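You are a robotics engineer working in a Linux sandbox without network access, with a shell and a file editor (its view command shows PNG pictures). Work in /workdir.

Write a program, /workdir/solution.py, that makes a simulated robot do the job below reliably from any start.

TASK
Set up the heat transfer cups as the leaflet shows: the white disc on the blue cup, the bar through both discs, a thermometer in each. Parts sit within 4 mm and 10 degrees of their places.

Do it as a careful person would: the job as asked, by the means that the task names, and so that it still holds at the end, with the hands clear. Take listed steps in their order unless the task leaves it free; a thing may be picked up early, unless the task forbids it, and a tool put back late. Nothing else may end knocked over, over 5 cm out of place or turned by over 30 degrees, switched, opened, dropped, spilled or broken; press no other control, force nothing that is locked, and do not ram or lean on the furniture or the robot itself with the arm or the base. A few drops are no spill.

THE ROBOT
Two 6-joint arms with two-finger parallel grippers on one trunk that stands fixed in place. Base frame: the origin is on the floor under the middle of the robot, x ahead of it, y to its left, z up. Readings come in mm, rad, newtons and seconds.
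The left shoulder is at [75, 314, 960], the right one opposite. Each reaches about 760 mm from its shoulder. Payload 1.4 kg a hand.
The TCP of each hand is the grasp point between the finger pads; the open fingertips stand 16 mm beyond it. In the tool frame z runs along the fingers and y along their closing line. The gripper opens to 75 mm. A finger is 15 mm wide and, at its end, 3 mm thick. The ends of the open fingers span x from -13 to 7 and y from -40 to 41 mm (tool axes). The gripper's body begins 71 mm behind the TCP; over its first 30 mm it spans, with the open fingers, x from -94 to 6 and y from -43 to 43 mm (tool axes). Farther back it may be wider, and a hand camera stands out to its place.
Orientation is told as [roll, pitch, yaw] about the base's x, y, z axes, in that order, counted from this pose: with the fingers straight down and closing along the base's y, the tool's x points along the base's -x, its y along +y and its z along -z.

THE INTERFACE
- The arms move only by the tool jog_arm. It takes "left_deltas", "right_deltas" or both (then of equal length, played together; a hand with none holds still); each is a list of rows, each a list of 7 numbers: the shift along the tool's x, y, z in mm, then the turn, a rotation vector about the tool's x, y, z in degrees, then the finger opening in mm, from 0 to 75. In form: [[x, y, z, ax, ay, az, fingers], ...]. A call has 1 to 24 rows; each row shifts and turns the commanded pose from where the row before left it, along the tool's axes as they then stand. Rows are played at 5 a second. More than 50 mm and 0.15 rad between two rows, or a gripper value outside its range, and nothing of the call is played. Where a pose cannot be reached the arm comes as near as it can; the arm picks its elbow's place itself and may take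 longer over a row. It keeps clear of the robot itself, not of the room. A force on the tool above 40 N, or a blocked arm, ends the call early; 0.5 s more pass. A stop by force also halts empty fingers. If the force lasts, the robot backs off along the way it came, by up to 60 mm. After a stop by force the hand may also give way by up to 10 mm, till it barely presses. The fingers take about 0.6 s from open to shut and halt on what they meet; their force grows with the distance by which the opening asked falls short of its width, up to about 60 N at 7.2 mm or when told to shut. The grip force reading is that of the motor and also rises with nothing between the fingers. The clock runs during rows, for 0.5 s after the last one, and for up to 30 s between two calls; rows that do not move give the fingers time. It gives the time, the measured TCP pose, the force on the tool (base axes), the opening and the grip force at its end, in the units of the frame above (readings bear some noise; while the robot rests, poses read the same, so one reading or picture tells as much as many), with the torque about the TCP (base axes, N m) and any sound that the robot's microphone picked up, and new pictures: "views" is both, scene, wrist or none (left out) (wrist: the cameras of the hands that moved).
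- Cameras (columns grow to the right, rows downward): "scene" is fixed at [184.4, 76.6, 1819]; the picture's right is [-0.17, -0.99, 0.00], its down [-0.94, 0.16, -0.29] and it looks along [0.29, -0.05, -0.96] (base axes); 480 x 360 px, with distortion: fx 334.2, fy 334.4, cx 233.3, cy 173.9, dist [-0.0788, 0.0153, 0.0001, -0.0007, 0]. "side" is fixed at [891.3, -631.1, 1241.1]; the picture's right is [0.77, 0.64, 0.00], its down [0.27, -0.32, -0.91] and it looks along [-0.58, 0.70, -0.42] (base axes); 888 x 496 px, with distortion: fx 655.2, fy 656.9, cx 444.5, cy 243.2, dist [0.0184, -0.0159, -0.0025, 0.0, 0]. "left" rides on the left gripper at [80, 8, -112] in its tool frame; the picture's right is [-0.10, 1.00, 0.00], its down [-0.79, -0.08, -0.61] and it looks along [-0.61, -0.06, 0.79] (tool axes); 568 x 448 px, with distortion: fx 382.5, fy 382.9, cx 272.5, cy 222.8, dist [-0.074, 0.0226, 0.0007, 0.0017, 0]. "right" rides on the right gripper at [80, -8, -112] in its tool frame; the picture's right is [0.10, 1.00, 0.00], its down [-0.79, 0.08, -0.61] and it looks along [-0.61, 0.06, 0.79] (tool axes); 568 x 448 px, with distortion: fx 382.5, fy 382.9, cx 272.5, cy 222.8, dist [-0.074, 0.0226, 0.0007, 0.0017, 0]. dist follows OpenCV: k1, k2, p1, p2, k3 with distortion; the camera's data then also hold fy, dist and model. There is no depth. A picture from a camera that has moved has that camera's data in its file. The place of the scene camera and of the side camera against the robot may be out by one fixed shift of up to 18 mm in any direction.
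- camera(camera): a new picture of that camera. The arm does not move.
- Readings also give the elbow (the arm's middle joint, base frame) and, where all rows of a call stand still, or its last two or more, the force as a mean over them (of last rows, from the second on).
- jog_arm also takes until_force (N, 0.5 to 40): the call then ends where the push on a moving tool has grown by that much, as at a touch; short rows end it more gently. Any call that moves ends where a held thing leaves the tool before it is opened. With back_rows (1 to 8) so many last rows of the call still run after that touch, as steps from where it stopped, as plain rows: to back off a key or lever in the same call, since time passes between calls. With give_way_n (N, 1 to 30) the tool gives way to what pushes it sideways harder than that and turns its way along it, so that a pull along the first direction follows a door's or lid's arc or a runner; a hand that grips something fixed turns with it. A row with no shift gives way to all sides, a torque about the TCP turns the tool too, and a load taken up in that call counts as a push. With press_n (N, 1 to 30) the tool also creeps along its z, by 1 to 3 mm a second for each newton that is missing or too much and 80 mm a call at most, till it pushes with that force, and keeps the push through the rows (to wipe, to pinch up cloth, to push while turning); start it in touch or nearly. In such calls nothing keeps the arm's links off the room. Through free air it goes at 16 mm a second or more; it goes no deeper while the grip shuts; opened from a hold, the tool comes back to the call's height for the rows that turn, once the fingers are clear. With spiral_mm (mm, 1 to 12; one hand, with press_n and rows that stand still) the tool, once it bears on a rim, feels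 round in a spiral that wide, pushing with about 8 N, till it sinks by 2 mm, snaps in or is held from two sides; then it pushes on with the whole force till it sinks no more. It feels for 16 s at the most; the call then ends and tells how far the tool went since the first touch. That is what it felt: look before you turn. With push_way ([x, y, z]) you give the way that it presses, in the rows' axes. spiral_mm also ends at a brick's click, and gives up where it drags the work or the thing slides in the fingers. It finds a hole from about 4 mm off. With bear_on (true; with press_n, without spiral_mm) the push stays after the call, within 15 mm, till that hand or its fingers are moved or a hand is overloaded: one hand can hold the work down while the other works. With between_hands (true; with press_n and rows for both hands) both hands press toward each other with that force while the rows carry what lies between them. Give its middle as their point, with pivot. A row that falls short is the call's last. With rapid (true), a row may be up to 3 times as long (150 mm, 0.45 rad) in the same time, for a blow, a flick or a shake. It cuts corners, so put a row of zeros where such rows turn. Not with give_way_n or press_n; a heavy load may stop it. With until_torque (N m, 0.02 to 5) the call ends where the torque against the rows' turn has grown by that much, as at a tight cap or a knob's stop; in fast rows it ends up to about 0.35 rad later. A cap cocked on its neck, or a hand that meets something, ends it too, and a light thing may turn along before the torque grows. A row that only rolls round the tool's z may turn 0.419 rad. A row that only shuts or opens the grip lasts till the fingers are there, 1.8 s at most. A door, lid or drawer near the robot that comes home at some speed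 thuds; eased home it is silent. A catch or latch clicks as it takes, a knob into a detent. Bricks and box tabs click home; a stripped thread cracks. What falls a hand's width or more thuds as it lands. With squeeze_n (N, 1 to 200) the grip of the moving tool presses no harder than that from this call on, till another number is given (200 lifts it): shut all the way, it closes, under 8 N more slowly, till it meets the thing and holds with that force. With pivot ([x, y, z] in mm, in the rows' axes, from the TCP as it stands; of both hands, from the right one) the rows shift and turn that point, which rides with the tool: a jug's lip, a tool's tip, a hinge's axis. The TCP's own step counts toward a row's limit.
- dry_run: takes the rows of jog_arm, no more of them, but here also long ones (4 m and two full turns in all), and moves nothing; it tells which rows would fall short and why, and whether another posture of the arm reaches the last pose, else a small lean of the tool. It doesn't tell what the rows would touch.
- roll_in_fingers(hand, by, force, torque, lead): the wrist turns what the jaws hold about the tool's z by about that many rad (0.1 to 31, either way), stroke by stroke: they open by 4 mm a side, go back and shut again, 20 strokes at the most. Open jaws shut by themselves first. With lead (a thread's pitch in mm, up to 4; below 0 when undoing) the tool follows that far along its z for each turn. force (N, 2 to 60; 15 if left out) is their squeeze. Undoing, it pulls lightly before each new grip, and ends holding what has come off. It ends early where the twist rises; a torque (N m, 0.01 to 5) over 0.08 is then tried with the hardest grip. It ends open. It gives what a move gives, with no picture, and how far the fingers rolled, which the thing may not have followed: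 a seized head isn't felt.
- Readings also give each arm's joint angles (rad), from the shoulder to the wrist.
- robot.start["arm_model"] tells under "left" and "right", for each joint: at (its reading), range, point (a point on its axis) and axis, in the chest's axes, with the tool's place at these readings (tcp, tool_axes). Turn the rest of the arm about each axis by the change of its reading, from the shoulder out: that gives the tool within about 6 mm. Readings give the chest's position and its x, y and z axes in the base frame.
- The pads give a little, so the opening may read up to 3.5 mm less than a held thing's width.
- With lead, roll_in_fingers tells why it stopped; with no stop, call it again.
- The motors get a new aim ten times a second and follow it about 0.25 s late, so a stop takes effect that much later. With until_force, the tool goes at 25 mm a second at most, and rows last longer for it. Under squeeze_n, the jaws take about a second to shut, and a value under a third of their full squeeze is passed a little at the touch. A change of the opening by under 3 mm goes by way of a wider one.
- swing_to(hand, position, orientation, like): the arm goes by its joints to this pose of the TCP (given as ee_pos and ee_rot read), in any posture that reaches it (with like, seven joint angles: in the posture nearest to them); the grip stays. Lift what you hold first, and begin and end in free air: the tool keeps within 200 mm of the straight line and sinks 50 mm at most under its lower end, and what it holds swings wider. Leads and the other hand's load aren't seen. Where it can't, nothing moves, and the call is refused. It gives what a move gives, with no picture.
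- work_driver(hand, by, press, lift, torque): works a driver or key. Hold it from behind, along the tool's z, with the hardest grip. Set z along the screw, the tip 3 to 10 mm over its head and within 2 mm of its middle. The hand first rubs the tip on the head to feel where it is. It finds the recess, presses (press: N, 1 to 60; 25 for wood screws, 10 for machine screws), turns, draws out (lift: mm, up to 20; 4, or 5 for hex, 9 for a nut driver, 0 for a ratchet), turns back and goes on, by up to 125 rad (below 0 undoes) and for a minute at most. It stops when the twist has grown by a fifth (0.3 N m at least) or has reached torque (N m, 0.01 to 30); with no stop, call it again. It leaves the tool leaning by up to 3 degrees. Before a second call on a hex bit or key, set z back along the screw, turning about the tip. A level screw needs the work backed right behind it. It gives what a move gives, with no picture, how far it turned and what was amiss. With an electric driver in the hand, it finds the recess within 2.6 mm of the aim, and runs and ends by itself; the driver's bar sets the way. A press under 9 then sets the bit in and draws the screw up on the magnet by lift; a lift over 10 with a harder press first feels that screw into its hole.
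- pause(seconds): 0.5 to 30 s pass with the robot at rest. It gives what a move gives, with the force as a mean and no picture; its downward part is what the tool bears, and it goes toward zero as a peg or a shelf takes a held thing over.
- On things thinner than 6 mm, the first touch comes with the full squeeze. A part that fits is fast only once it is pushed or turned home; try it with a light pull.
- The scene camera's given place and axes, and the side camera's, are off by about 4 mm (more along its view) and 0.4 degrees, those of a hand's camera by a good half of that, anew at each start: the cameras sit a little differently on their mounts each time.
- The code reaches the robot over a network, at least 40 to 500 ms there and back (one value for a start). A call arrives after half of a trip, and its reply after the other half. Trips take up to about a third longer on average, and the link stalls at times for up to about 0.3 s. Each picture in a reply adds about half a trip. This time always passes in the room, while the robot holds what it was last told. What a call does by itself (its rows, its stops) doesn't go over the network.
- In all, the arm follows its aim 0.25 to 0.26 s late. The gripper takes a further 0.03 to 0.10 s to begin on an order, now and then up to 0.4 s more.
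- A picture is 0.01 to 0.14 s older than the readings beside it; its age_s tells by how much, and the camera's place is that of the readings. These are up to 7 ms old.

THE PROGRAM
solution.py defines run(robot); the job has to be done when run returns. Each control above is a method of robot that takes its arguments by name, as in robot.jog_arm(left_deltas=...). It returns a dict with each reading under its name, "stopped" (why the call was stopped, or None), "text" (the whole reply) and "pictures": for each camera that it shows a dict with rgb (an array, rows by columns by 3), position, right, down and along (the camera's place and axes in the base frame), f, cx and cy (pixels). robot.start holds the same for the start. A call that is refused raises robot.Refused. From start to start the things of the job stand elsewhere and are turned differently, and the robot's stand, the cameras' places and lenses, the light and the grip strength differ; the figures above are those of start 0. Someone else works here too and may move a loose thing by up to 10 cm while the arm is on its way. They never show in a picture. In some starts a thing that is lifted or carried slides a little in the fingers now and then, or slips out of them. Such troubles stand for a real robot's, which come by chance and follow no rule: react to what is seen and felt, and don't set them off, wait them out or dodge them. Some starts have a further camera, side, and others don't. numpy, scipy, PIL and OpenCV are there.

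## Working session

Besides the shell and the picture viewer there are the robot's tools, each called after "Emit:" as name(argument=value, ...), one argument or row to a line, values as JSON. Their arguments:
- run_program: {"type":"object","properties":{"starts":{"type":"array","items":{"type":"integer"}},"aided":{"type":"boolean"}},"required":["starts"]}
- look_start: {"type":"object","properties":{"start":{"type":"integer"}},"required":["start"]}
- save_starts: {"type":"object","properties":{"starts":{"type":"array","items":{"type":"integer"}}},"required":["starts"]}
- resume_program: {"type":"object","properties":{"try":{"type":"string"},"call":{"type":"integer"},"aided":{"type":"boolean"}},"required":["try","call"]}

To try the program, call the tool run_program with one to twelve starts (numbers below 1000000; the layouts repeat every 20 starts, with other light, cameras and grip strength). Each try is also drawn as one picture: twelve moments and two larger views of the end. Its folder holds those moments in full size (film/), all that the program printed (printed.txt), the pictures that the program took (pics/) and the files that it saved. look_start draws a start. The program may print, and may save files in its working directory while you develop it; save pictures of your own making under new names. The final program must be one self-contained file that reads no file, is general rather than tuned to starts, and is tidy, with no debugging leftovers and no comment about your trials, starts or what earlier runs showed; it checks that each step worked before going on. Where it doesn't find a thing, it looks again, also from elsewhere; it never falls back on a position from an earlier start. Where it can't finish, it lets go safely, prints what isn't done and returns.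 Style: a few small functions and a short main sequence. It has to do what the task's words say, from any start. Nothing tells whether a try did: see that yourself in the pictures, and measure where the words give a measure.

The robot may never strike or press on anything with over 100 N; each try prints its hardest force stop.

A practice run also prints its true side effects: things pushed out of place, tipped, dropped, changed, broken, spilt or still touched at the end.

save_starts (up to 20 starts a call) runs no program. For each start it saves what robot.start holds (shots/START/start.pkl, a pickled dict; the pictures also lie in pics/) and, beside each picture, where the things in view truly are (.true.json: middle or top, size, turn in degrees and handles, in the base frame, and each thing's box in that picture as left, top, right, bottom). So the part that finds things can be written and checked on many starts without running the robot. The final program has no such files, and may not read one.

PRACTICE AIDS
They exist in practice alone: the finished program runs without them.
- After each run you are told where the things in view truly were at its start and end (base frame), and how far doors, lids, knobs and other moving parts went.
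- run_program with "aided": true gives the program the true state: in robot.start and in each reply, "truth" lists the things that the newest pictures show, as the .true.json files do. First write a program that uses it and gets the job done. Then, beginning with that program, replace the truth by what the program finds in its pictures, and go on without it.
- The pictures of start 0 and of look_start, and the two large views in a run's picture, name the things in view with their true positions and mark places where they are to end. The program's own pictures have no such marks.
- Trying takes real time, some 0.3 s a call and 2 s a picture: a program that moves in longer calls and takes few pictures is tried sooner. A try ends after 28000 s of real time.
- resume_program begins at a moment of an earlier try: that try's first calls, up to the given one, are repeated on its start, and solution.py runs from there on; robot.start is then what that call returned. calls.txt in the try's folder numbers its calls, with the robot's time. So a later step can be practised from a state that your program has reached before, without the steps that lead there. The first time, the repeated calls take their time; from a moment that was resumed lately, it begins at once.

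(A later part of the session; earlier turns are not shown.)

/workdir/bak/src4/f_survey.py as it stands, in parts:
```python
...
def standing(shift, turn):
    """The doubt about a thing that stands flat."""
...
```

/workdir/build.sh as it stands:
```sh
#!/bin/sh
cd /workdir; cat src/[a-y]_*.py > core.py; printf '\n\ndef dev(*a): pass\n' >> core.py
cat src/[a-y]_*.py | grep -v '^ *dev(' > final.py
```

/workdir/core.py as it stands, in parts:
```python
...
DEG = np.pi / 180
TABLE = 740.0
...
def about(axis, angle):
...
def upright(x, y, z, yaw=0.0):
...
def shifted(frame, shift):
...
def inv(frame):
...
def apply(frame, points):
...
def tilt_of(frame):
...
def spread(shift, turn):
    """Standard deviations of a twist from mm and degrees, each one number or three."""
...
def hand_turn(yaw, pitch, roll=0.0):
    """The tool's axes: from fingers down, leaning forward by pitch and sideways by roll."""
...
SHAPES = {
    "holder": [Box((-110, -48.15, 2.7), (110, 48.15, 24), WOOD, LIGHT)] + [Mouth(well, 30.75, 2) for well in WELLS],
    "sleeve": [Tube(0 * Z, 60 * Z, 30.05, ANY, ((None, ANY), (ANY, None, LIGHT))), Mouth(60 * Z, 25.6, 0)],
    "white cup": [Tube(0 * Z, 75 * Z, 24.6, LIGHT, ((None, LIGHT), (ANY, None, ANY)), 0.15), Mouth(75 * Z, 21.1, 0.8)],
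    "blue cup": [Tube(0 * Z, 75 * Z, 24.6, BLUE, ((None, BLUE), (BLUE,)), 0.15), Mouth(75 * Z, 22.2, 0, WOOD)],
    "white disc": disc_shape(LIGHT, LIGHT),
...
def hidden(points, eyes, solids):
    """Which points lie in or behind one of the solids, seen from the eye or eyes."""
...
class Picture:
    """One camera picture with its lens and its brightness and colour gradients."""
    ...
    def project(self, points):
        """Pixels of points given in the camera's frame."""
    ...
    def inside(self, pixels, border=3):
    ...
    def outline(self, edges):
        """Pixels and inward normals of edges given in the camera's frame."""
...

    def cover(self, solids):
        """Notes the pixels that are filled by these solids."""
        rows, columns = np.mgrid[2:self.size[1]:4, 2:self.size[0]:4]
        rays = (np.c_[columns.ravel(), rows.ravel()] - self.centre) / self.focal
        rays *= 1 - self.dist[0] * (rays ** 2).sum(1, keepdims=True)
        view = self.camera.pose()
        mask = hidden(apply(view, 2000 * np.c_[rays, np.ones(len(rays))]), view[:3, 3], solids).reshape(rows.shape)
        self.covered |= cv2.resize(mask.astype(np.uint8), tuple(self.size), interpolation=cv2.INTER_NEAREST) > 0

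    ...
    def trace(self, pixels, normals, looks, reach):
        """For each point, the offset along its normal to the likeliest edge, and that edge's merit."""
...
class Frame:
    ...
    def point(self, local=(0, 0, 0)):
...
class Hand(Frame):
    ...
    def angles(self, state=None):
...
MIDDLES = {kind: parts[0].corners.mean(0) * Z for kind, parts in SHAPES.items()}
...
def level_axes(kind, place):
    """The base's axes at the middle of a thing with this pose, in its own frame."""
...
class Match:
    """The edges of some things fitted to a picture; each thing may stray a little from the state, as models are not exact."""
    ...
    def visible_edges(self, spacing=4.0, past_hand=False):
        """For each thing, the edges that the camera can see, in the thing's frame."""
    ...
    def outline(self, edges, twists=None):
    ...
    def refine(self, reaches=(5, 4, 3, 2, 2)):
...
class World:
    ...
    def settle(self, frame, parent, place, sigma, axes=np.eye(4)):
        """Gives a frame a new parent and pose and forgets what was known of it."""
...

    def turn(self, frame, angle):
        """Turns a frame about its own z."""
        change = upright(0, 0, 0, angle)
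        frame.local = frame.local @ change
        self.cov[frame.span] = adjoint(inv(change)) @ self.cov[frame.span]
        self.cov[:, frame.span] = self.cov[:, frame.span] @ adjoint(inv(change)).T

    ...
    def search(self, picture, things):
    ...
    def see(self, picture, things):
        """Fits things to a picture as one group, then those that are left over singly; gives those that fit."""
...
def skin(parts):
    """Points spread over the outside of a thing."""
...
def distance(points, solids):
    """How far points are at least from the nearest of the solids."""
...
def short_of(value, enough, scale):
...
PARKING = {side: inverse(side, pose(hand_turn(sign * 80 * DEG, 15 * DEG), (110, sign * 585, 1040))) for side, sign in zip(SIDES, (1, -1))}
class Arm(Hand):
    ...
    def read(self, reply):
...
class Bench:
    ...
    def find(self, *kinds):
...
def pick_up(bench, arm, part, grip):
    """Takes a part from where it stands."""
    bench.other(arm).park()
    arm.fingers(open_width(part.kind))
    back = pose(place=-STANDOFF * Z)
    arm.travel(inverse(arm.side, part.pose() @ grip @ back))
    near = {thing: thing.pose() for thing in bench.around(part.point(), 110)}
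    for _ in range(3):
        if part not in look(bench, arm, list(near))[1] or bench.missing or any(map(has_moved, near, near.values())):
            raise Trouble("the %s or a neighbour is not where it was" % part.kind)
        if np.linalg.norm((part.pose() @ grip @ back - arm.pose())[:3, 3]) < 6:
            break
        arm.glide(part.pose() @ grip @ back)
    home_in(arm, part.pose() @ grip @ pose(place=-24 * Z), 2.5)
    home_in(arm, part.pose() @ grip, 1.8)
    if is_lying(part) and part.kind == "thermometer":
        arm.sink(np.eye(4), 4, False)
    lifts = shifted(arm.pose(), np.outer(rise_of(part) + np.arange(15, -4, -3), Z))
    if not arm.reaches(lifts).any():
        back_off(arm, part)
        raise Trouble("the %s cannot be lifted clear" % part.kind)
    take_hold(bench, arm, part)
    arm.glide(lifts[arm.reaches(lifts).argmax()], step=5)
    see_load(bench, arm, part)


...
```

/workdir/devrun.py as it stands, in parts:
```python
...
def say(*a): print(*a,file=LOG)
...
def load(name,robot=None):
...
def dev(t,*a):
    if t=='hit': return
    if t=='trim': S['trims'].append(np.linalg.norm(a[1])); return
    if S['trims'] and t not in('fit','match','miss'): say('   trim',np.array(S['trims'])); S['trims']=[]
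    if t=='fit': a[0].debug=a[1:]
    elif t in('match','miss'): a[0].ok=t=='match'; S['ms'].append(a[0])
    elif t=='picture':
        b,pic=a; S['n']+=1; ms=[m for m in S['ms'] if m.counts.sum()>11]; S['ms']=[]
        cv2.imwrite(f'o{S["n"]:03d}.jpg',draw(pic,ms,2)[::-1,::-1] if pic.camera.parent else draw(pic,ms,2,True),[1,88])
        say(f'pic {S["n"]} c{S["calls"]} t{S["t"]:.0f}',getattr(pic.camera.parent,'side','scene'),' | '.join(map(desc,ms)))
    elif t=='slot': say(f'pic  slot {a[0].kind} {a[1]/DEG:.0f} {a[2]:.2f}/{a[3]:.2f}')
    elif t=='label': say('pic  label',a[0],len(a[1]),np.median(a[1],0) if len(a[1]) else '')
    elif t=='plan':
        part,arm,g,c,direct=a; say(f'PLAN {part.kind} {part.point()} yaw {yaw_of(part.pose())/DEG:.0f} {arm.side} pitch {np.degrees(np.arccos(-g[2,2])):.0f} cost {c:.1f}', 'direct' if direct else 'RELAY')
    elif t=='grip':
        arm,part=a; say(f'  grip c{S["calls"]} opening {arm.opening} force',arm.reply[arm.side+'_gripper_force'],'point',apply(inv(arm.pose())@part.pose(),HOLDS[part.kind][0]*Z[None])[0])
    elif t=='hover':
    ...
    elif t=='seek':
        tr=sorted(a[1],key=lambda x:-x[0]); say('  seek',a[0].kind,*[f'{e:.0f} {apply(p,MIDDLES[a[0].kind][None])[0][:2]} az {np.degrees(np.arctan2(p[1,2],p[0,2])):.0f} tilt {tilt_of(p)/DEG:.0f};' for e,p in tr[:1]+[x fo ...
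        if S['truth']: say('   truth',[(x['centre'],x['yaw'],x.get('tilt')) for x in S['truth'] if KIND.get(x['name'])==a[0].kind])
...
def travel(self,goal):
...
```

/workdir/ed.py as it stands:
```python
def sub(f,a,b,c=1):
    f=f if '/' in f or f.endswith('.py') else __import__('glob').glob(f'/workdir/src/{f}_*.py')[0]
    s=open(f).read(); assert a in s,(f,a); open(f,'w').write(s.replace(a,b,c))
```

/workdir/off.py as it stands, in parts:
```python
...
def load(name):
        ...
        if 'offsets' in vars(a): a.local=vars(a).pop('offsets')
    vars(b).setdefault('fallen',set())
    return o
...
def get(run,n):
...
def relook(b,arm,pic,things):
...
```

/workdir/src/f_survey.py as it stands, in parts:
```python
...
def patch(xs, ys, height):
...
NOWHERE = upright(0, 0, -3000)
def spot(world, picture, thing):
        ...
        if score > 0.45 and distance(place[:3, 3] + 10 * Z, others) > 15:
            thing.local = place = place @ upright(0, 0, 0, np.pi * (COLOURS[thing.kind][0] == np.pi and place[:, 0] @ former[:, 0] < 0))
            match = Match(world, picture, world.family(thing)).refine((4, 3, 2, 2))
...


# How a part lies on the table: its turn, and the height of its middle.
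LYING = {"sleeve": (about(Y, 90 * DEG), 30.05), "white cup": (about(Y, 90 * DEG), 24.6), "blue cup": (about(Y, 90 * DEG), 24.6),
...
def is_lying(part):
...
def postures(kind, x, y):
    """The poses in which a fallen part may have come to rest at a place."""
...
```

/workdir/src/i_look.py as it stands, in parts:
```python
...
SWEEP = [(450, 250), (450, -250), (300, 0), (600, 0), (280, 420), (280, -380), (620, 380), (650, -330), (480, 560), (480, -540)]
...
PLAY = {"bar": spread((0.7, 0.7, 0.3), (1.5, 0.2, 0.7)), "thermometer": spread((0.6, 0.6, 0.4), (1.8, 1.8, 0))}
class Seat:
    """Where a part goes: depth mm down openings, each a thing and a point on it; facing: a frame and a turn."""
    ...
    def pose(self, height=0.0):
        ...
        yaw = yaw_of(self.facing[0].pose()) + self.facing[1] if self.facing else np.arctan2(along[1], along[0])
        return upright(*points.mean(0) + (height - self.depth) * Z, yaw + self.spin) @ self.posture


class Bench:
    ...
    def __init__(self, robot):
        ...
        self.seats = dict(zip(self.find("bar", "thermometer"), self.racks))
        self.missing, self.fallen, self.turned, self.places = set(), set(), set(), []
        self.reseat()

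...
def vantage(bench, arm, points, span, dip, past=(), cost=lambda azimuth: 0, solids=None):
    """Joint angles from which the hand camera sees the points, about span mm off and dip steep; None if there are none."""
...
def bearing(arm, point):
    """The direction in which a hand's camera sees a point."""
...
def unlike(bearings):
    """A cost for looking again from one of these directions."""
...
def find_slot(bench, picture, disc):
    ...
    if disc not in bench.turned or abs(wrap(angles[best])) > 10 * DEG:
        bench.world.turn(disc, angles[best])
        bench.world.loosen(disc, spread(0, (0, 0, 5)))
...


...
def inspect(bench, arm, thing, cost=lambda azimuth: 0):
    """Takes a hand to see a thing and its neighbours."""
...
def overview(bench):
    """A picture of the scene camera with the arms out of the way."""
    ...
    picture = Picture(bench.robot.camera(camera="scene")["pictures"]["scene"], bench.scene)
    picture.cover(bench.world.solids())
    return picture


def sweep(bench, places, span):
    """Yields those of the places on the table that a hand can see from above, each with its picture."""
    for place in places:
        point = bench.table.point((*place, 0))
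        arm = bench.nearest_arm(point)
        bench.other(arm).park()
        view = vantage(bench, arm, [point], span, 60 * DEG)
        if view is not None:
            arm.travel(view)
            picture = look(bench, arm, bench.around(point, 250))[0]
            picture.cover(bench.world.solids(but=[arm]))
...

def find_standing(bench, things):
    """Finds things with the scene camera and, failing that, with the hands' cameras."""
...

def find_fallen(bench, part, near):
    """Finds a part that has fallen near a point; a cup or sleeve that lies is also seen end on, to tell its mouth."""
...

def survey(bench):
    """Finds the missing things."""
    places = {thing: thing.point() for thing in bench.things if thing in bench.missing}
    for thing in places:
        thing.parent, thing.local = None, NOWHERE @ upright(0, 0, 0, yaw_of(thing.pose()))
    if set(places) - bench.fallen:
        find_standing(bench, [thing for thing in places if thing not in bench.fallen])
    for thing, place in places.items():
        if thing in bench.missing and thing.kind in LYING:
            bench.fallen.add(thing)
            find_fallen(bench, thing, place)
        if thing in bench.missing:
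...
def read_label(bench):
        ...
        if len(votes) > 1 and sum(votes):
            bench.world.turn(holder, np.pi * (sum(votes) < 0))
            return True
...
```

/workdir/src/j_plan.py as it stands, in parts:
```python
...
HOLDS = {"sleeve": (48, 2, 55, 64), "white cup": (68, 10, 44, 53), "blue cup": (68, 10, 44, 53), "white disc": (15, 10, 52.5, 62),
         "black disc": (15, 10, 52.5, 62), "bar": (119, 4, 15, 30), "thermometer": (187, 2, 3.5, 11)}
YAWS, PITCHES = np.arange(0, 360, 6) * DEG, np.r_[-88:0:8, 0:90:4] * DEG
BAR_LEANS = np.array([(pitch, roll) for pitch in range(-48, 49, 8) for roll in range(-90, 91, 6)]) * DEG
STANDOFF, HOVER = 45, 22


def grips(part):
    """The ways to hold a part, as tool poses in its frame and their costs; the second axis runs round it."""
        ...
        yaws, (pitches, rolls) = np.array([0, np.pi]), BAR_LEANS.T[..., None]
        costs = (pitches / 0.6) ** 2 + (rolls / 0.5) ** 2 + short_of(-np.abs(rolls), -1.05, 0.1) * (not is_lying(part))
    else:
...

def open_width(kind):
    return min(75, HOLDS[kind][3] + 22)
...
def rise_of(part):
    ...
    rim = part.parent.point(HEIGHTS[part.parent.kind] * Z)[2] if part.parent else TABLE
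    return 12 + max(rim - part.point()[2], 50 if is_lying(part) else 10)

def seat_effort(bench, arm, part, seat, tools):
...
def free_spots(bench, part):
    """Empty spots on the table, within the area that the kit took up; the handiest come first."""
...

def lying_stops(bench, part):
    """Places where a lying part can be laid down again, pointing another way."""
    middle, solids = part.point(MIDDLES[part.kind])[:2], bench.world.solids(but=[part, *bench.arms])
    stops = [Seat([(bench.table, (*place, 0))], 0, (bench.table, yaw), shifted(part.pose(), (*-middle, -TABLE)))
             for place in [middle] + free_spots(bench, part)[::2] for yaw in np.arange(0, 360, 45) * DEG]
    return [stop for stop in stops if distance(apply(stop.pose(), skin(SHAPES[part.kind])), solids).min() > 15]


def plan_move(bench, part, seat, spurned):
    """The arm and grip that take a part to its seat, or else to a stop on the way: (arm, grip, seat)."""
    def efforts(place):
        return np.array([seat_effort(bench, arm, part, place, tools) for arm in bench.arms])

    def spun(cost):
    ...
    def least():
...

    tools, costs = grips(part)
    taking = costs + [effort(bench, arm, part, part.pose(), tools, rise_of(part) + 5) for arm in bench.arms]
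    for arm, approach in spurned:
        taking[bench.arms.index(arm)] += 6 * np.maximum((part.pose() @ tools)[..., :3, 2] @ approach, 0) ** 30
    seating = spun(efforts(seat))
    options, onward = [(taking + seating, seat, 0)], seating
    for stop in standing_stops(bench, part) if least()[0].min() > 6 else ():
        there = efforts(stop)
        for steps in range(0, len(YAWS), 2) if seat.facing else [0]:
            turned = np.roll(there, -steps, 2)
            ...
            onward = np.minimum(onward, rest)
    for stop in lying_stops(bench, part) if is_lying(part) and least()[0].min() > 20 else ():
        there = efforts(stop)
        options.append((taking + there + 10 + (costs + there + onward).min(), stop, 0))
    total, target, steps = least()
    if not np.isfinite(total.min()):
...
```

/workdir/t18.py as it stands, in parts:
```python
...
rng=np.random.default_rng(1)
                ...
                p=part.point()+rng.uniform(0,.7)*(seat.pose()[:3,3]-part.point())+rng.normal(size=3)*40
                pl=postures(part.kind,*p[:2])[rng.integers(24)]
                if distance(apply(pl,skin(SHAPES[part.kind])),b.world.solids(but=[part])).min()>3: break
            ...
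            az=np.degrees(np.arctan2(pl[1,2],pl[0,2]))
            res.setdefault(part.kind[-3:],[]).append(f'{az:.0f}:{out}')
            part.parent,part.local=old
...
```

```bash
cd /workdir && export OMP_NUM_THREADS=1 OPENBLAS_NUM_THREADS=1 && cat > /tmp/e43.py <<'E'
from ed import sub
import re
# --- pictures
sub('d','''    def cover(self, solids):
        """Notes the pixels that are filled by these solids."""
        rows, columns = np.mgrid[2:self.size[1]:4, 2:self.size[0]:4]
        rays = (np.c_[columns.ravel(), rows.ravel()] - self.centre) / self.focal
        rays *= 1 - self.dist[0] * (rays ** 2).sum(1, keepdims=True)
        view = self.camera.pose()
        mask = hidden(apply(view, 2000 * np.c_[rays, np.ones(len(rays))]), view[:3, 3], solids).reshape(rows.shape)
''','''    def rays(self, pixels):
        """The lines of sight through pixels, in the base's axes."""
        rays = (pixels - self.centre) / self.focal
        rays *= 1 - self.dist[0] * (rays ** 2).sum(1, keepdims=True)
        return np.c_[rays, np.ones(len(rays))] @ self.camera.pose()[:3, :3].T

    def cover(self, solids):
        """Notes the pixels that are filled by these solids."""
        rows, columns = np.mgrid[2:self.size[1]:4, 2:self.size[0]:4]
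        eye = self.camera.point()
        mask = hidden(eye + 2000 * self.rays(np.c_[columns.ravel(), rows.ravel()]), eye, solids).reshape(rows.shape)
''')
s=open('src/f_survey.py').read()
s=s[:s.index('# How a part lies on the table')]+'''# ---------------------------------------------------------------- finding what has fallen

# How a part lies on the table: its turn, and the height of its middle.
LYING = {"sleeve": (about(Y, 90 * DEG), 30.05), "white cup": (about(Y, 90 * DEG), 24.6), "blue cup": (about(Y, 90 * DEG), 24.6),
         "bar": (about(Y, 87.4 * DEG) @ about(Z, 90 * DEG), 10.2), "thermometer": (about(Y, 88.9 * DEG), 5.4)}


def has_toppled(place):
    return tilt_of(place) > 45 * DEG


def lying(kind, step):
    """The poses of a part that lies at the origin, for headings step degrees apart."""
    turn, height = LYING[kind]
    return upright(0, 0, height, np.arange(0, 360, step) * DEG) @ pose(turn) @ pose(place=-MIDDLES[kind])


def end_over_end(kind):
    return pose(about(Y, np.pi), 2 * MIDDLES[kind])


def grown(mask, pixels):
    return cv2.dilate(np.uint8(mask), np.ones((2 * pixels + 1,) * 2))


def odd_places(picture, former):
    """The places on the table at which something has turned up since a former picture; the largest come first."""
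    bare = cv2.medianBlur(np.uint8(picture.rgb), 45)
    now, *others = (np.log(cv2.GaussianBlur(np.float32(rgb), (0, 0), 0.7) + 10) for rgb in (picture.rgb, former, bare))
    change = np.min([np.abs(now - other - np.median(now - other, axis=(0, 1))).max(2) for other in others], axis=0)
    odd = (change > 0.13) & (grown(picture.covered, 2) == 0)
    count, labels, _, middles = cv2.connectedComponentsWithStats(grown(odd, 3))
    sizes, eye, rays = np.bincount(labels[odd], change[odd], count), picture.camera.point(), picture.rays(middles)
    places = (eye + rays * (TABLE + 15 - eye[2]) / rays[:, 2:])[:, :2]
    return [places[i] for i in np.argsort(-sizes) if sizes[i] > 2 and 170 < places[i, 0] < 950][:4]


def seek(world, picture, part, place):
    """Fits a part near a place by its edges alone: standing, lying or leaning on something; tells whether it is there."""
    def trial(start, sigma):
        world.settle(part, None, start, sigma, level_axes(part.kind, start))
        match = world.search(picture, [part])
        return match.evidence(), part.pose(match.state)

    picture.slopes[grown(picture.covered, 3) > 0] = 0
    starts = upright(*place, TABLE) @ [np.eye(4), *lying(part.kind, 15)]
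    flat = sorted((trial(start, standing(35, 7)) for start in starts), key=lambda fit: -fit[0])
    leaning = max((trial(shifted(start, 8 * Z), spread(12, 11)) for _, start in 2 * flat[:4]), key=lambda fit: fit[0])
    leans = leaning[0] > 1.15 * flat[0][0] + 8
    evidence, start = leaning if leans else flat[0]
    dev("seek", part, flat, leaning)
    world.settle(part, None, start, spread(8, 5) if leans else standing(5, 3), level_axes(part.kind, start))
    if evidence > 20 and world.see(picture, [part]):
        return True
    part.local = NOWHERE
    return False


def face_mouth(world, picture, cup):
    """Turns the model of a cup or sleeve the right way round by the end that is in view; tells whether one is."""
    def turn_over():
        world.turn(cup, end_over_end(cup.kind))

    if (inv(cup.pose()) @ picture.camera.pose())[2, 3] < MIDDLES[cup.kind][2]:
        turn_over()
    match = Match(world, picture, [cup]).refine((3, 2))
    edges = match.visible_edges(2.0)[0]
    edges = edges[np.hypot(edges[:, 0], edges[:, 1]) < LYING[cup.kind][1] - 1]
    if len(edges) < 35:
        return False
    merit = picture.trace(*match.outline([edges]), edges[:, 9:], 2)[1]
    dev("mouth", cup.kind, len(edges), merit.mean())
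    if merit.mean() < 0.35:
        turn_over()
    return True
'''
open('src/f_survey.py','w').write(s)
sub('f','upright(0, 0, 0, np.pi * (COL','upright(0, 0, 0, np.pi * (COL')
sub('e','''    def turn(self, frame, angle):
        """Turns a frame about its own z."""
        change = upright(0, 0, 0, angle)
''','''    def turn(self, frame, change):
        """Changes a frame's pose in its own axes, keeping what is known of it."""
''')
sub('i','bench.world.turn(disc, angles[best])','bench.world.turn(disc, upright(0, 0, 0, angles[best]))')
sub('i','bench.world.turn(holder, np.pi * (sum(votes) < 0))','bench.world.turn(holder, upright(0, 0, 0, np.pi * (sum(votes) < 0)))')
sub('i','''        return upright(*points.mean(0) + (height - self.depth) * Z, yaw + self.spin) @ self.posture
''','''        return upright(*points.mean(0) + (height - self.depth) * Z, yaw) @ self.posture @ upright(0, 0, 0, self.spin)
''')
sub('i','self.turned, self.places = set(), set(), set(), []','self.turned, self.places, self.overviews = set(), set(), set(), [], []')
sub('i','''    picture.cover(bench.world.solids())
    return picture
''','''    picture.cover(bench.world.solids())
    bench.overviews.append(picture.rgb)
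    return picture
''')
s=open('src/i_look.py').read()
a=s.index('def find_fallen'); b=s.index('def survey')
s=s[:a]+'''def find_mouth(bench, arm, cup):
    """Sees a fallen cup or sleeve end on, to tell which way its mouth points."""
    heading, tried = np.arctan2(cup.pose()[1, 2], cup.pose()[0, 2]), []
    for _ in range(3):
        picture = inspect(bench, arm, cup, lambda azimuth: 25 * np.sin(azimuth - heading) ** 2 + 5 * unlike(tried)(azimuth))[0]
        if face_mouth(bench.world, picture, cup):
            return
        tried.append(bearing(arm, cup.point()))


def find_fallen(bench, part):
    """Finds a part that has fallen, first where the scene camera shows something new."""
    for place, picture in sweep(bench, 2 * odd_places(overview(bench), bench.overviews[0]) + SWEEP, 330):
        found = seek(bench.world, picture, part, place)
        dev("picture", bench, picture)
        if found:
            if part.kind not in PLAY:
                find_mouth(bench, picture.camera.parent, part)
            return bench.missing.discard(part)


'''+s[b:]
open('src/i_look.py','w').write(s)
sub('i','''    places = {thing: thing.point() for thing in bench.things if thing in bench.missing}
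    for thing in places:
''','''    missing = [thing for thing in bench.things if thing in bench.missing]
    for thing in missing:
''')
sub('i','''    if set(places) - bench.fallen:
        find_standing(bench, [thing for thing in places if thing not in bench.fallen])
    for thing, place in places.items():
''','''    if set(missing) - bench.fallen:
        find_standing(bench, [thing for thing in missing if thing not in bench.fallen])
    for thing in missing:
''')
sub('i','find_fallen(bench, thing, place)','find_fallen(bench, thing)')
sub('i','''    """Yields those of the places on the table that a hand can see from above, each with its picture."""
    for place in places:
''','''    """Yields those of the places on the table that a hand can see from above, each with its picture."""
    tried = []
    for place in places:
''')
sub('i','''        view = vantage(bench, arm, [point], span, 60 * DEG)
        if view is not None:
            arm.travel(view)
''','''        view = vantage(bench, arm, [point], span, 60 * DEG, cost=unlike([old for there, old in tried if there is place]))
        if view is not None:
            arm.travel(view)
            tried.append((place, bearing(arm, point)))
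''')
# --- planning
s=open('src/j_plan.py').read()
a=s.index('def grips'); b=s.index('def open_width')
s=s[:a]+'''def grips(kind, place):
    """The ways to hold a part that has this pose, as tool poses in its frame and their costs; the second axis runs round it."""
    height, depth = HOLDS[kind][:2]
    if kind == "bar":
        yaws, (pitches, rolls) = np.array([0, np.pi]), BAR_LEANS.T[..., None]
        costs = (pitches / 0.6) ** 2 + (rolls / 0.5) ** 2 + short_of(-np.abs(rolls), -1.05, 0.1) * (not has_toppled(place))
    else:
        yaws, pitches, rolls = YAWS, PITCHES[:, None], 0.0
        costs = ((pitches - 0.28) / 0.5) ** 2
    tools, costs = pose(hand_turn(yaws, pitches, rolls), height * Z) @ pose(place=(3, 0, -depth)), costs + 0 * yaws
    if not has_toppled(place):
        return tools @ pose(place=-6 * (kind == "thermometer") * np.sin(pitches[..., None]) ** 20 * Z), costs
    others = OTHER_HOLDS.get(kind, [end_over_end(kind)])
    tools, costs = np.vstack([change @ tools for change in [np.eye(4), *others]]), np.vstack([costs] + [costs + 10] * len(others))
    placed = place @ tools
    tips = apply(placed, patch((-13, 7), (-open_width(kind) / 2, open_width(kind) / 2), 16))[..., 2].min(-1)
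    back = np.maximum(TABLE + 0.5 - tips, 0) / np.maximum(-placed[..., 2, 2], 0.1)
    return tools @ pose(place=-back[..., None] * Z), np.where(depth + back < 15, costs / 4 + short_of(-back, -8, 1.5), np.inf)


'''+s[b:]
a=s.index('def lying_stops'); b=s.index('def plan_move')
s=s[:a]+'''def lying_stops(bench, part):
    """Places where a toppled part can be laid down, to be taken again another way."""
    places, solids = [part.point(MIDDLES[part.kind])[:2]] + free_spots(bench, part)[::2], bench.world.solids(but=[part, *bench.arms])
    stops = [Seat([(bench.table, (*place, 0))], 0, posture=posture) for place in places for posture in lying(part.kind, 45)]
    return [stop for stop in stops if distance(apply(stop.pose(), skin(SHAPES[part.kind])), solids).min() > 15]


'''+s[b:]
open('src/j_plan.py','w').write(s)
sub('j','STANDOFF, HOVER = 45, 22','OTHER_HOLDS = {"bar": [], "thermometer": [pose(place=-55 * Z), pose(place=-105 * Z)]}\nSTANDOFF, HOVER = 45, 22')
sub('j','50 if is_lying(part) else 10','50 if has_toppled(part.pose()) else 10')
sub('j','''    def efforts(place):
        return np.array([seat_effort(bench, arm, part, place, tools) for arm in bench.arms])
''','''    def efforts(place, tools):
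        return np.array([seat_effort(bench, arm, part, place, tools) for arm in bench.arms])
''')
sub('j','    tools, costs = grips(part)\n','    toppled, (tools, costs) = has_toppled(part.pose()), grips(part.kind, part.pose())\n')
sub('j','efforts(seat))','efforts(seat, tools))')
sub('j','''        there = efforts(stop)
        for steps''','''        there = efforts(stop, tools)
        for steps''')
sub('j','0 if is_lying(part) else','0 if toppled else')
sub('j','''if is_lying(part) and least()[0].min() > 20 else ():
        there = efforts(stop)
        options.append((taking + there + 10 + (costs + there + onward).min(), stop, 0))
''','''if toppled and least()[0].min() > 20 else ():
        regrips, recosts = grips(part.kind, stop.pose())
        options.append((taking + spun(efforts(stop, tools)) + 10 + (recosts + efforts(stop, regrips) + onward).min(), stop, 0))
''')
sub('k','if is_lying(part) and part.kind == "thermometer":','if has_toppled(part.pose()) and part.kind == "thermometer":')
sub('devrun.py',"        tr=sorted(a[1],key=lambda x:-x[0]); say('  seek',a[0].kind,*[","        tr=a[1]; say('  seek',a[0].kind,*[")
sub('devrun.py',"if x[1][:3,2]@tr[0][1][:3,2]<.9][:2]])","if x[1][:3,2]@tr[0][1][:3,2]<.9][:1]+[a[2]]])")
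sub('devrun.py',"[0][:2]} az","[0]} az")
sub('off.py',"    vars(b).setdefault('fallen',set())","    vars(b).setdefault('fallen',set()); vars(b).setdefault('overviews',[])")
sub('t18.py',"pl=postures(part.kind,*p[:2])[rng.integers(24)]","pl=upright(*p[:2],TABLE)@(end_over_end(part.kind) if n<4 and rep==0 else lying(part.kind,15)[rng.integers(24)])")
sub('t18.py',"is_lying(part)","has_toppled(part.pose())")
sub('t18.py',"append(f'{az:.0f}:{out}')","append(f'{az:.0f}:{out}' if n>4 or rep else 'UP'+out)")
E
PYTHONPATH=. python /tmp/e43.py && ./build.sh && cat > t23.py <<'E'
# replay of odd_places / seek on the drop runs
from off import *
import re
def cases(runs):
  for d in runs:
    L=open(d+'/log.txt').read().split('\n'); first=True
    scenes=sorted(glob.glob(d+'/pics/*scene.json')); t=[]
    for i,l in enumerate(L):
        if l.startswith('DROP') or l.startswith('TROUBLE') and 'left the tool' in l: t.append(i)
    for i in t:
        js=[j for j in range(i,len(L)) if L[j].startswith('  seek')]
        nxt=[j for j in range(i,len(L)) if L[j].startswith('PLAN')]
        if not js or nxt and nxt[0]<js[0]: continue
        kind=re.match(r'  seek ([a-z ]+?) -?\d',L[js[0]]).group(1); truth=eval(L[js[0]+1].split('truth')[1])
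        pics=[int(L[j-1].split()[1]) for j in js if (not nxt or j<nxt[0]) and L[j-1].startswith('pic ') and L[j-1].split()[1].isdigit()]
        yield d,kind,truth,pics,scenes
if __name__=='__main__':
  for d,kind,truth,pics,scenes in cases(sorted(glob.glob('runs/017_*'))):
    b,arm,pic,things=get(d[5:],pics[0])
    import hashlib
    def rd(f): 
        j=json.load(open(f)); j['rgb']=cv2.imread(f[:-4]+'png')[...,::-1]; return j
    mine=[f for f in sorted(glob.glob(d+'/pics/*.png')) if 'scene' not in f and np.abs(cv2.imread(f)[...,::-1].astype(np.float32)-pic.rgb).max()==0][0] if 1 else 0
    n=int(os.path.basename(mine)[:3]); sc=[f for f in scenes if int(os.path.basename(f)[:3])<n][-1]
    for a in b.arms: a.joints=PARKING[a.side]-a.offsets
    p=Picture(rd(sc),b.scene); p.cover(b.world.solids())
    print(d[-2:],kind,[t[0] for t in truth],np.round(odd_places(p,rd(scenes[1])['rgb'])).tolist(),flush=True)
E
cat runs/017_start77/pics/455_scene.json | head -c 600; python t23.py
```

```text
{"position": [-53.6, 398.3, 2068.9], "right": [-0.3517, -0.9361, 0.0], "down": [-0.8494, 0.3192, -0.4202], "along": [0.3934, -0.1478, -0.9074], "f": 456.4, "cx": 233.3, "cy": 173.9, "fy": 456.7, "dist": [-0.0788, 0.0153, 0.0001, -0.0007, 0], "model": "radial", "age_s": 0.111}Traceback (most recent call last):
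  File "/workdir/t23.py", line 23, in <module>
    mine=[f for f in sorted(glob.glob(d+'/pics/*.png')) if 'scene' not in f and np.abs(cv2.imread(f)[...,::-1].astype(np.float32)-pic.rgb).max()==0][0] if 1 else 0
                                                                                       ~~~~~~~~~~~~~~~~~~~~~~~~~~~~~~~~~~~~~~~~~~^~~~~~~~
ValueError: operands could not be broadcast together with shapes (496,888,3) (448,568,3) 
```

```bash
cd /workdir && export OMP_NUM_THREADS=1 OPENBLAS_NUM_THREADS=1 && sed -i "s/if 'scene' not in f and/if arm.side in f and/" t23.py && python t23.py && cat > t24.py <<'E'
from t23 import *
ims=[]
def dev2(t,*a):
    dev(t,*a)
    if t=='seek': print('   ',*[f'{e:.0f} {apply(p,MIDDLES[a[0].kind][None])[0].round()} az {np.degrees(np.arctan2(p[1,2],p[0,2])):.0f} t{tilt_of(p)/DEG:.0f};' for e,p in [a[1][0],a[2]]],end=' ')
    if t=='mouth': print('mouth',a[1],'%.2f'%a[2],end=' ')
core.dev=dev2
for d,kind,truth,pics,scenes in cases(sorted(glob.glob('runs/017_*'))):
    if sys.argv[1:] and d[-2:] not in sys.argv: continue
    print(d[-2:],kind,truth)
    for n in pics[:4]:
        b,arm,pic,things=get(d[5:],n); relook(b,arm,pic,things)
        part=[t for t in b.find(kind) if t in b.missing or t in b.fallen][-1]; part.local=NOWHERE; pic.cover(b.world.solids(but=[arm]))
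        eye=arm.camera.pose(); ax=arm.pose()[:3,:3]@SIGHT; pl=(eye[:3,3]+ax*(TABLE-eye[2,3])/ax[2])[:2]
        near=[t[0][:2] for t in truth if np.linalg.norm(pl-t[0][:2])<130 and t[0][2]<779]
        if near: pl=near[0]+np.array([12,-9])
        t0=time.time(); print('  ',n,'NEAR' if near else 'far',end=''); r=seek(b.world,pic,part,pl)
        if r and kind not in PLAY: print(face_mouth(b.world,get(d[5:],n)[2].__class__(arm.reply['pictures'][arm.side],arm.camera),part),'az %.0f t%.0f'%(np.degrees(np.arctan2(*part.pose()[1::-1,2])),tilt_of(part.pose())/DEG),end=' ')
        print(r,'%.0fs'%(time.time()-t0),flush=True)
E
timeout 560 python t24.py 72 73 74 75 76 77 78 79
```

```text
72 sleeve [[328.0, 318.0, 770.0], [601.0, 301.0, 770.0]] [[593.0, 300.0], [193.0, 826.0]]
73 sleeve [[708.0, 328.0, 770.0], [464.0, 156.0, 780.0]] [[722.0, 323.0], [512.0, 37.0], [409.0, 132.0]]
74 blue cup [[365.0, 17.0, 775.0]] [[372.0, 13.0]]
75 white cup [[573.0, 309.0, 765.0]] [[573.0, 310.0], [175.0, 777.0]]
76 thermometer [[506.0, -194.0, 745.0], [583.0, -454.0, 848.0]] [[509.0, -193.0]]
77 thermometer [[410.0, 25.0, 860.0], [564.0, -82.0, 760.0]] [[560.0, -87.0], [353.0, 115.0]]
78 bar [[873.0, 313.0, 751.0]] [[820.0, 302.0]]
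79 thermometer [[533.0, -265.0, 745.0], [606.0, -358.0, 848.0]] [[523.0, -245.0]]
81 sleeve [[485.0, 10.0, 770.0], [390.0, 471.0, 770.0]] [[484.0, 5.0], [410.0, -119.0], [625.0, 100.0], [471.0, 156.0]]
81 blue cup [[670.0, -14.0, 765.0]] [[647.0, 22.0], [490.0, 143.0], [606.0, 221.0]]
81 blue cup [[493.0, 123.0, 777.0]] [[490.0, 122.0], [625.0, 104.0], [601.0, 221.0]]
82 sleeve [[337.0, 191.0, 770.0], [582.0, 116.0, 780.0]] [[329.0, 202.0]]
82 blue cup [[779.0, -366.0, 777.0]] [[776.0, -358.0]]
82 white cup [[561.0, 255.0, 764.0]] [[550.0, 255.0]]
83 bar [[561.0, -40.0, 761.0]] [[577.0, -35.0], [475.0, 44.0], [385.0, 98.0]]
72 sleeve [([328.0, 318.0, 770.0], 38.0, 0), ([601.0, 301.0, 770.0], 35.0, 0)]
   8 NEAR    43 [592. 304. 770.] az -70 t0; 45 [590. 305. 769.] az -41 t2; mouth 102 0.99 True az -66 t0 True 9s
73 sleeve [([708.0, 328.0, 770.0], -155.0, 180), ([464.0, 156.0, 780.0], -178.0, 0)]
   30 NEAR    -4 [714. 313. 770.] az -50 t90; -5 [710. 310. 774.] az -54 t94; False 10s
74 blue cup [([365.0, 17.0, 775.0], 138.0, 68)]
   23 NEAR    5 [370.   6. 765.] az -77 t90; 25 [367.  12. 770.] az -69 t114; mouth 82 0.41 True az 111 t66 True 9s
   25 NEAR    11 [368.  18. 765.] az 103 t90; 40 [366.  16. 770.] az 110 t68; mouth 58 0.74 True az 110 t68 True 9s
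   27 far    -5 [375. -11. 765.] az 103 t90; 5 [375. -12. 763.] az 107 t77; False 8s
   29 NEAR    13 [370.   6. 765.] az 100 t90; 12 [370.   6. 765.] az 105 t77; False 7s
75 white cup [([573.0, 309.0, 765.0], -128.0, 90)]
   42 NEAR    22 [571. 307. 764.] az 142 t90; 25 [574. 308. 761.] az 141 t91; mouth 75 0.35 True az -38 t90 True 7s
   44 NEAR    49 [572. 307. 765.] az 142 t90; 50 [572. 307. 764.] az 142 t89; mouth 99 0.39 True az 142 t90 True 7s
76 thermometer [([506.0, -194.0, 745.0], -73.0, 89), ([583.0, -454.0, 848.0], -103.0, 2)]
   80 NEAR    54 [ 511. -194.  745.] az -163 t89; 55 [ 511. -195.  747.] az -163 t87; True 8s
77 thermometer [([410.0, 25.0, 860.0], -45.0, 1), ([564.0, -82.0, 760.0], 45.0, 100)]
   92 far    -5 [396.  80. 745.] az -14 t89; -0 [381.  84. 745.] az -20 t97; False 8s
   94 far    8 [374.  86. 745.] az -14 t89; 3 [366.  91. 749.] az 162 t87; False 7s
   96 far    -9 [538.  19. 745.] az -77 t89; 12 [545.  13. 768.] az -84 t82; False 9s
78 bar [([873.0, 313.0, 751.0], 101.0, 87)]
   58 far    -2 [380.  46. 750.] az -108 t87; -2 [379.  54. 766.] az -109 t86; False 18s
79 thermometer [([533.0, -265.0, 745.0], 105.0, 89), ([606.0, -358.0, 848.0], -120.0, 2)]
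   89 far    -1 [448. -33. 745.] az -158 t89; -3 [425. -42. 746.] az 23 t93; False 8s
```

```bash
cd /workdir && grep -A32 "PLAN white cup \[601" runs/017_start75/log.txt | cut -c1-190; python mont.py 3 0.55 runs/017_start75/o043.jpg runs/017_start75/o045.jpg runs/017_start75/o04[6789].jpg
```

```text
PLAN white cup [601.8 283.4 764.1] yaw 142 left pitch 40 cost 1.5 direct
pic 47 c209 t523 left [0.41 s1] whc 0.45/214
  grip c213 opening 48.4 force 28.1 point [-1.7 -2.  11.6]
  slid white cup 0.36 0.5 [-0.7 -3.1 -6.1 -2.2  1.   2. ]
pic 48 c215 t539 left [0.50 s2] whc 0.54/216
pic 49 c218 t551 left [0.79 s7] hol 0.81/112,blc 0.92/87,sle 0.85/58 | NO[0.31 s1] sle 0.39/64 | [0.58 s1] whc 0.62/217
pic 50 c222 t559 left [0.79 s3] hol 0.76/127,blc 0.93/90,sle 0.85/97 | NO[0.19 s0] sle 0.24/70 | [0.58 s1] whc 0.62/221
   trim [2.7 0.7]
pic 51 c224 t563 left [0.80 s2] hol 0.77/133,blc 0.93/91,sle 0.85/100 | NO[0.22 s0] sle 0.26/74 | [0.58 s1] whc 0.62/217
   trim [0.5]
  hover c224 xyz [ 2.2 -1.7 60.3] rot [-0.5 -0.3 -0. ] sd 0.72 point [-4.9  0.3 16. ]
    lower 57.3 xyz [ 2.1 -1.2 59.9] rot [-0.5 -0.3 -0. ] F [0.5 0.3 0.3]
    lower 54.3 xyz [-0.9  0.8 53. ] rot [0.6 0.  0. ] F [-1.5  1.7  0.1]
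    lower 50.0 xyz [-1.1  0.4 52.8] rot [0.5 0.  0. ] F [-0.4 -0.1  1.2]
    lower 47.0 xyz [-1.   0.9 52.2] rot [0.6 0.  0.2] F [0.4 0.3 0.8]
    lower 44.0 xyz [-1.6  1.  47. ] rot [ 1.1 -0.3  0. ] F [-1.3  2.4  1.4]
    lower 37.0 xyz [ 4.1  3.9 47.1] rot [ 0.1 -1.5 -0. ] F [ 1.7 -2.   2.6]
    lower 45.6 xyz [ 1.2 -2.4 48.4] rot [-0.4 -0.2 -0.1] F [ 0.8 -0.5 -0.6]
    lower 41.6 xyz [ 4.8  2.9 45.8] rot [-0.5 -1.5  0.3] F [ 0.7 -0.1  4.3]
    lower 40.1 xyz [ 3.6  0.4 45.7] rot [-0.4 -1.4 -0.1] F [ 0.7 -1.   4.6]
    lower 38.6 xyz [ 4.2  2.9 45. ] rot [-0.3 -1.4  0.1] F [-0.2 -1.   4.9]
    lower 35.6 xyz [ 4.9  1.6 44.3] rot [-0.5 -1.8  0.1] F [ 0.2 -0.8  6.2]
    lower 32.6 xyz [ 5.1  1.5 44.1] rot [-0.4 -2.2 -0. ] F [-0.8  0.8  6.5]
pic 52 c241 t599 left [0.79 s4] hol 0.77/160,blc 0.92/94,sle 0.85/106 | [0.55 s8] whc 0.62/216
pic 53 c245 t616 right [0.71 s4] hol 0.89/204,blc 0.52/57,sle 0.46/47,sle 0.70/66 | NO[0.10 s2] whc 0.16/32
   trim [7.1 5.4 3.6 2.7 1.2 2.7]
pic 54 c252 t628 left [0.81 s3] hol 0.81/130,blc 0.92/91,sle 0.84/101 | NO[0.17 s0] sle 0.21/74 | [0.57 s3] whc 0.62/214
pic 55 c253 t631 right [0.73 s3] hol 0.90/203,blc 0.50/57,sle 0.69/68,sle 0.67/66 | NO[0.04 s0] whc 0.06/39
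   trim [0.9]
  hover c253 xyz [ 0.9 -0.9 59.8] rot [-0.8 -0.4 -0. ] sd 0.67 point [-5.7  0.3 18.2]
    lower 56.8 xyz [-2.1  2.5 54.5] rot [ 0.4 -0.1  0. ] F [-2.6  3.1  0.1]
    lower 51.5 xyz [-2.6  2.5 53.2] rot [ 0.5 -0.1  0.1] F [-1.1  1.8  0.8]
    lower 48.5 xyz [-4.   3.7 47.7] rot [1.1 0.1 0.1] F [-2.2  2.6  0. ]
```

View /workdir/v/a.png

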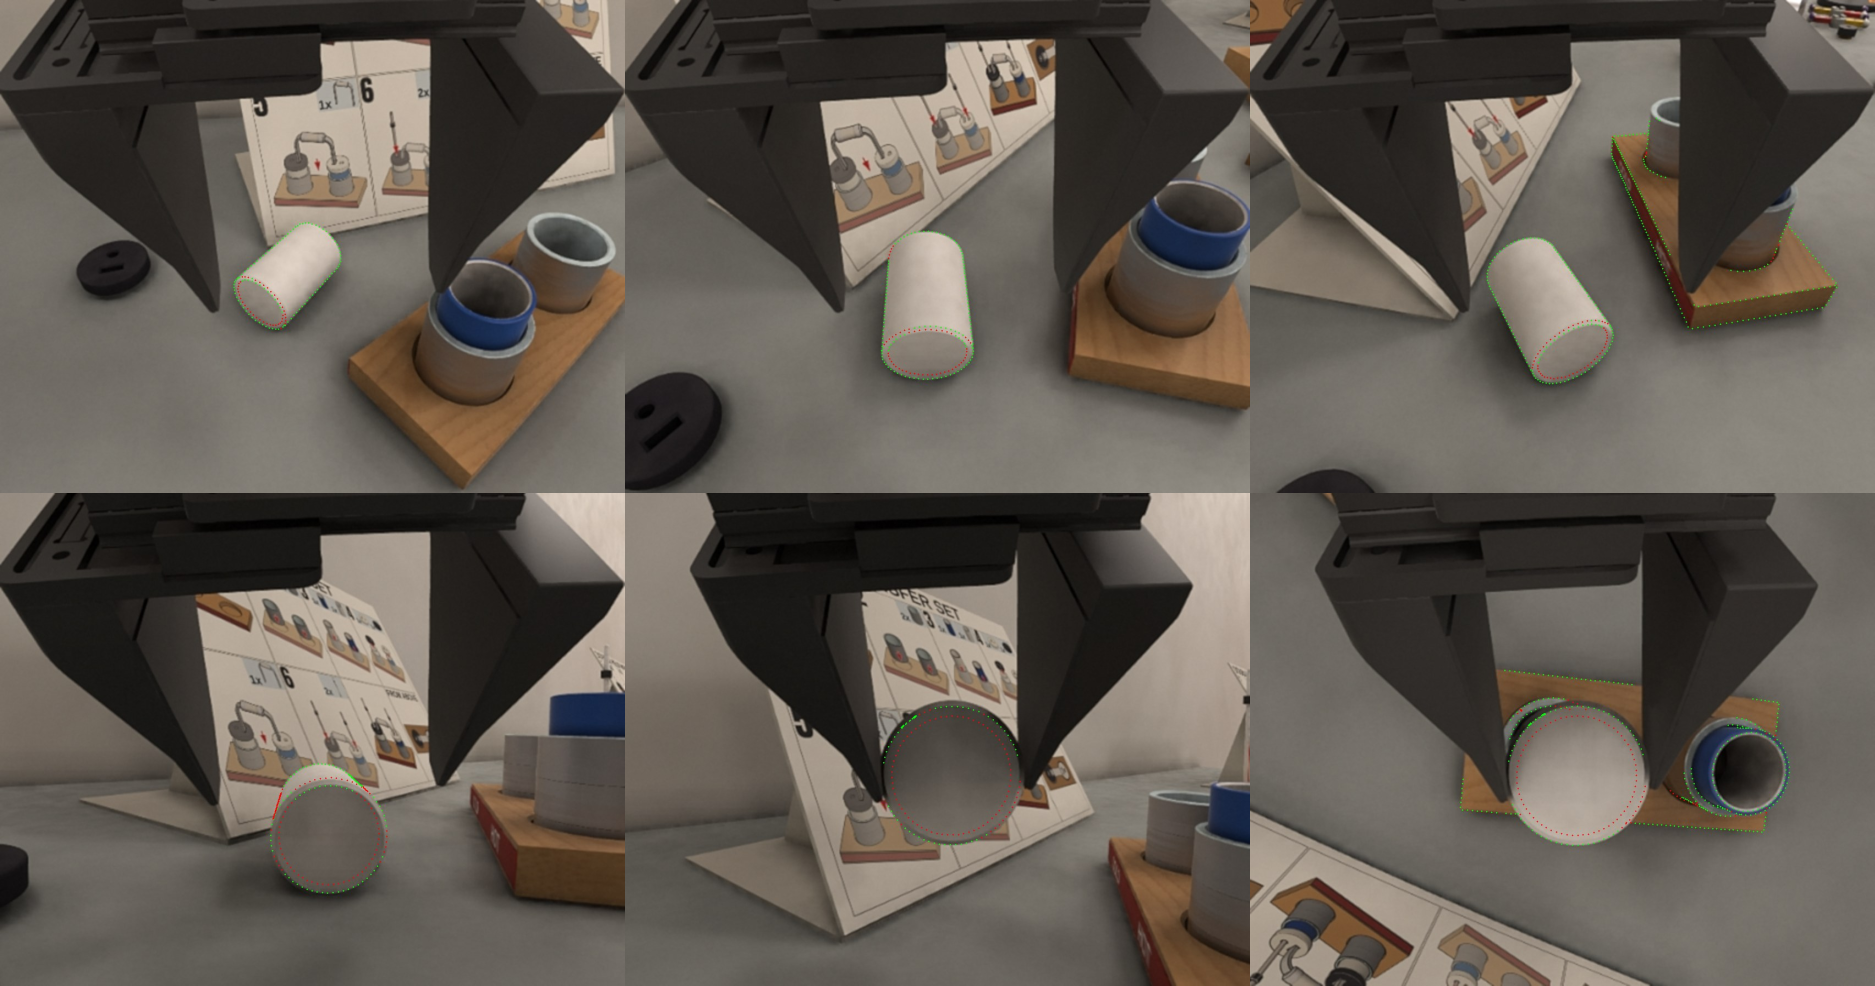

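```bash
cd /workdir && export OMP_NUM_THREADS=1 OPENBLAS_NUM_THREADS=1 && cat > /tmp/e44.py <<'E'
from ed import sub
sub('f','''    merit = picture.trace(*match.outline([edges]), edges[:, 9:], 2)[1]
    dev("mouth", cup.kind, len(edges), merit.mean())
    if merit.mean() < 0.35:
''','''    offsets, merit = picture.trace(*match.outline([edges]), edges[:, 9:], 2)
    dev("mouth", cup.kind, len(edges), np.mean(merit * (np.abs(offsets) < 1)), merit.mean())
    if np.mean(merit * (np.abs(offsets) < 1)) < 0.33:
''')
sub('f','''    picture.slopes[grown(picture.covered, 3) > 0] = 0
''','')
sub('f','''    if evidence > 20 and world.see(picture, [part]):
''','''    free = distance(apply(start, skin(SHAPES[part.kind])), world.solids(but=[part])).min() > -8
    if evidence > 18 and free and world.see(picture, [part]):
''')
E
PYTHONPATH=. python /tmp/e44.py && ./build.sh && cat > t25.py <<'E'
from off import *
def dev2(t,*a):
    dev(t,*a)
    if t=='mouth': R.append((a[0],a[1],round(a[2],2),round(a[3],2)))
core.dev=dev2
def go(run,n,kinds):
    b,arm,pic,things=get(run,n); relook(b,arm,pic,things)
    for t in things:
        if t.kind in kinds and t.parent is None and t not in b.missing and 150<np.linalg.norm(t.point()-arm.camera.point())<400 and pic.inside(pic.project(apply(inv(arm.camera.pose()),t.point()[None])),100)[0]: face_mouth(b.world,pic,t)
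R=[]
for run,ns,k in (('017_start73',(31,32),'sleeve'),('017_start75',(44,45,46),'white cup'),('017_start81',(37,38,39),'sleeve')):
    for n in ns: go(run,n,[k])
L=open('runs/017_start82/log.txt').read().split('\n'); i=[j for j,l in enumerate(L) if 'seek white cup 66' in l][0]; n=int(L[i-1].split()[1])
for m in (n,n+1,n+2): go('017_start82',m,['white cup'])
print('closed',R); R=[]
for d in sorted(glob.glob('runs/016_*'))+sorted(glob.glob('runs/017_start7[6-9]')):
    L=open(d+'/log.txt').read().split('\n')
    for j,l in enumerate(L):
        if l.startswith(('PLAN sleeve','PLAN white cup','PLAN blue cup')):
            n=[int(x.split()[1]) for x in L[:j] if x.startswith('pic ') and x.split()[1].isdigit()][-1]; go(d[5:],n,[l[5:l.index(' [')]])
for k in ('sleeve','white cup','blue cup'): print(k,sorted(r[2] for r in R if r[0]==k))
E
python t25.py 2>&1 | sed 's/np.float[0-9]*//g'
```

```text
Traceback (most recent call last):
  File "/workdir/t25.py", line 12, in <module>
    for n in ns: go(run,n,[k])
                 ~~^^^^^^^^^^^
  File "/workdir/t25.py", line 7, in go
    b,arm,pic,things=get(run,n); relook(b,arm,pic,things)
                     ~~~^^^^^^^
  File "/workdir/off.py", line 20, in get
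    b,cam,things=load(f'{run}/b{n:03d}.pkl'); arm=cam.parent
                 ~~~~^^^^^^^^^^^^^^^^^^^^^^^
  File "/workdir/off.py", line 8, in load
    o=U(open(name,'rb')).load(); b=o[0] if isinstance(o,tuple) else o
        ~~~~^^^^^^^^^^^
FileNotFoundError: [Errno 2] No such file or directory: '/workdir/runs/017_start73/b031.pkl'
```

```bash
cd /workdir && export OMP_NUM_THREADS=1 OPENBLAS_NUM_THREADS=1 && sed -i "s/^def go(run,n,kinds):/def go(run,n,kinds):\n    if not os.path.exists(f'runs\/{run}\/b{n:03d}.pkl'): return/" t25.py && python t25.py 2>&1 | sed 's/np.float[0-9]*//g; s/[()]//g'
```

```text
closed ['white cup', 99, 0.22, 0.4, 'white cup', 99, 0.19, 0.39, 'sleeve', 104, 0.26, 0.35, 'white cup', 99, 0.37, 0.42, 'white cup', 100, 0.38, 0.43]
sleeve [0.88, 0.88, 0.9, 0.93, 0.95, 0.95, 0.95, 0.95, 0.96, 0.97, 0.97, 0.98, 0.98, 0.98, 0.98, 0.98, 0.99, 0.99, 0.99, 0.99, 0.99, 0.99, 0.99, 0.99, 0.99, 0.99, 0.99, 0.99, 0.99, 0.99, 0.99, 0.99, 0.99, 0.99, 1.0]
white cup [0.89, 0.94, 0.95, 0.95, 0.96, 0.98, 0.98, 0.98, 0.98, 0.99, 0.99, 0.99, 0.99, 0.99, 0.99, 0.99, 0.99]
blue cup [0.5, 0.55, 0.59, 0.6, 0.61, 0.62, 0.64, 0.68, 0.68, 0.7, 0.89, 0.89, 0.94, 0.94, 0.97]
```

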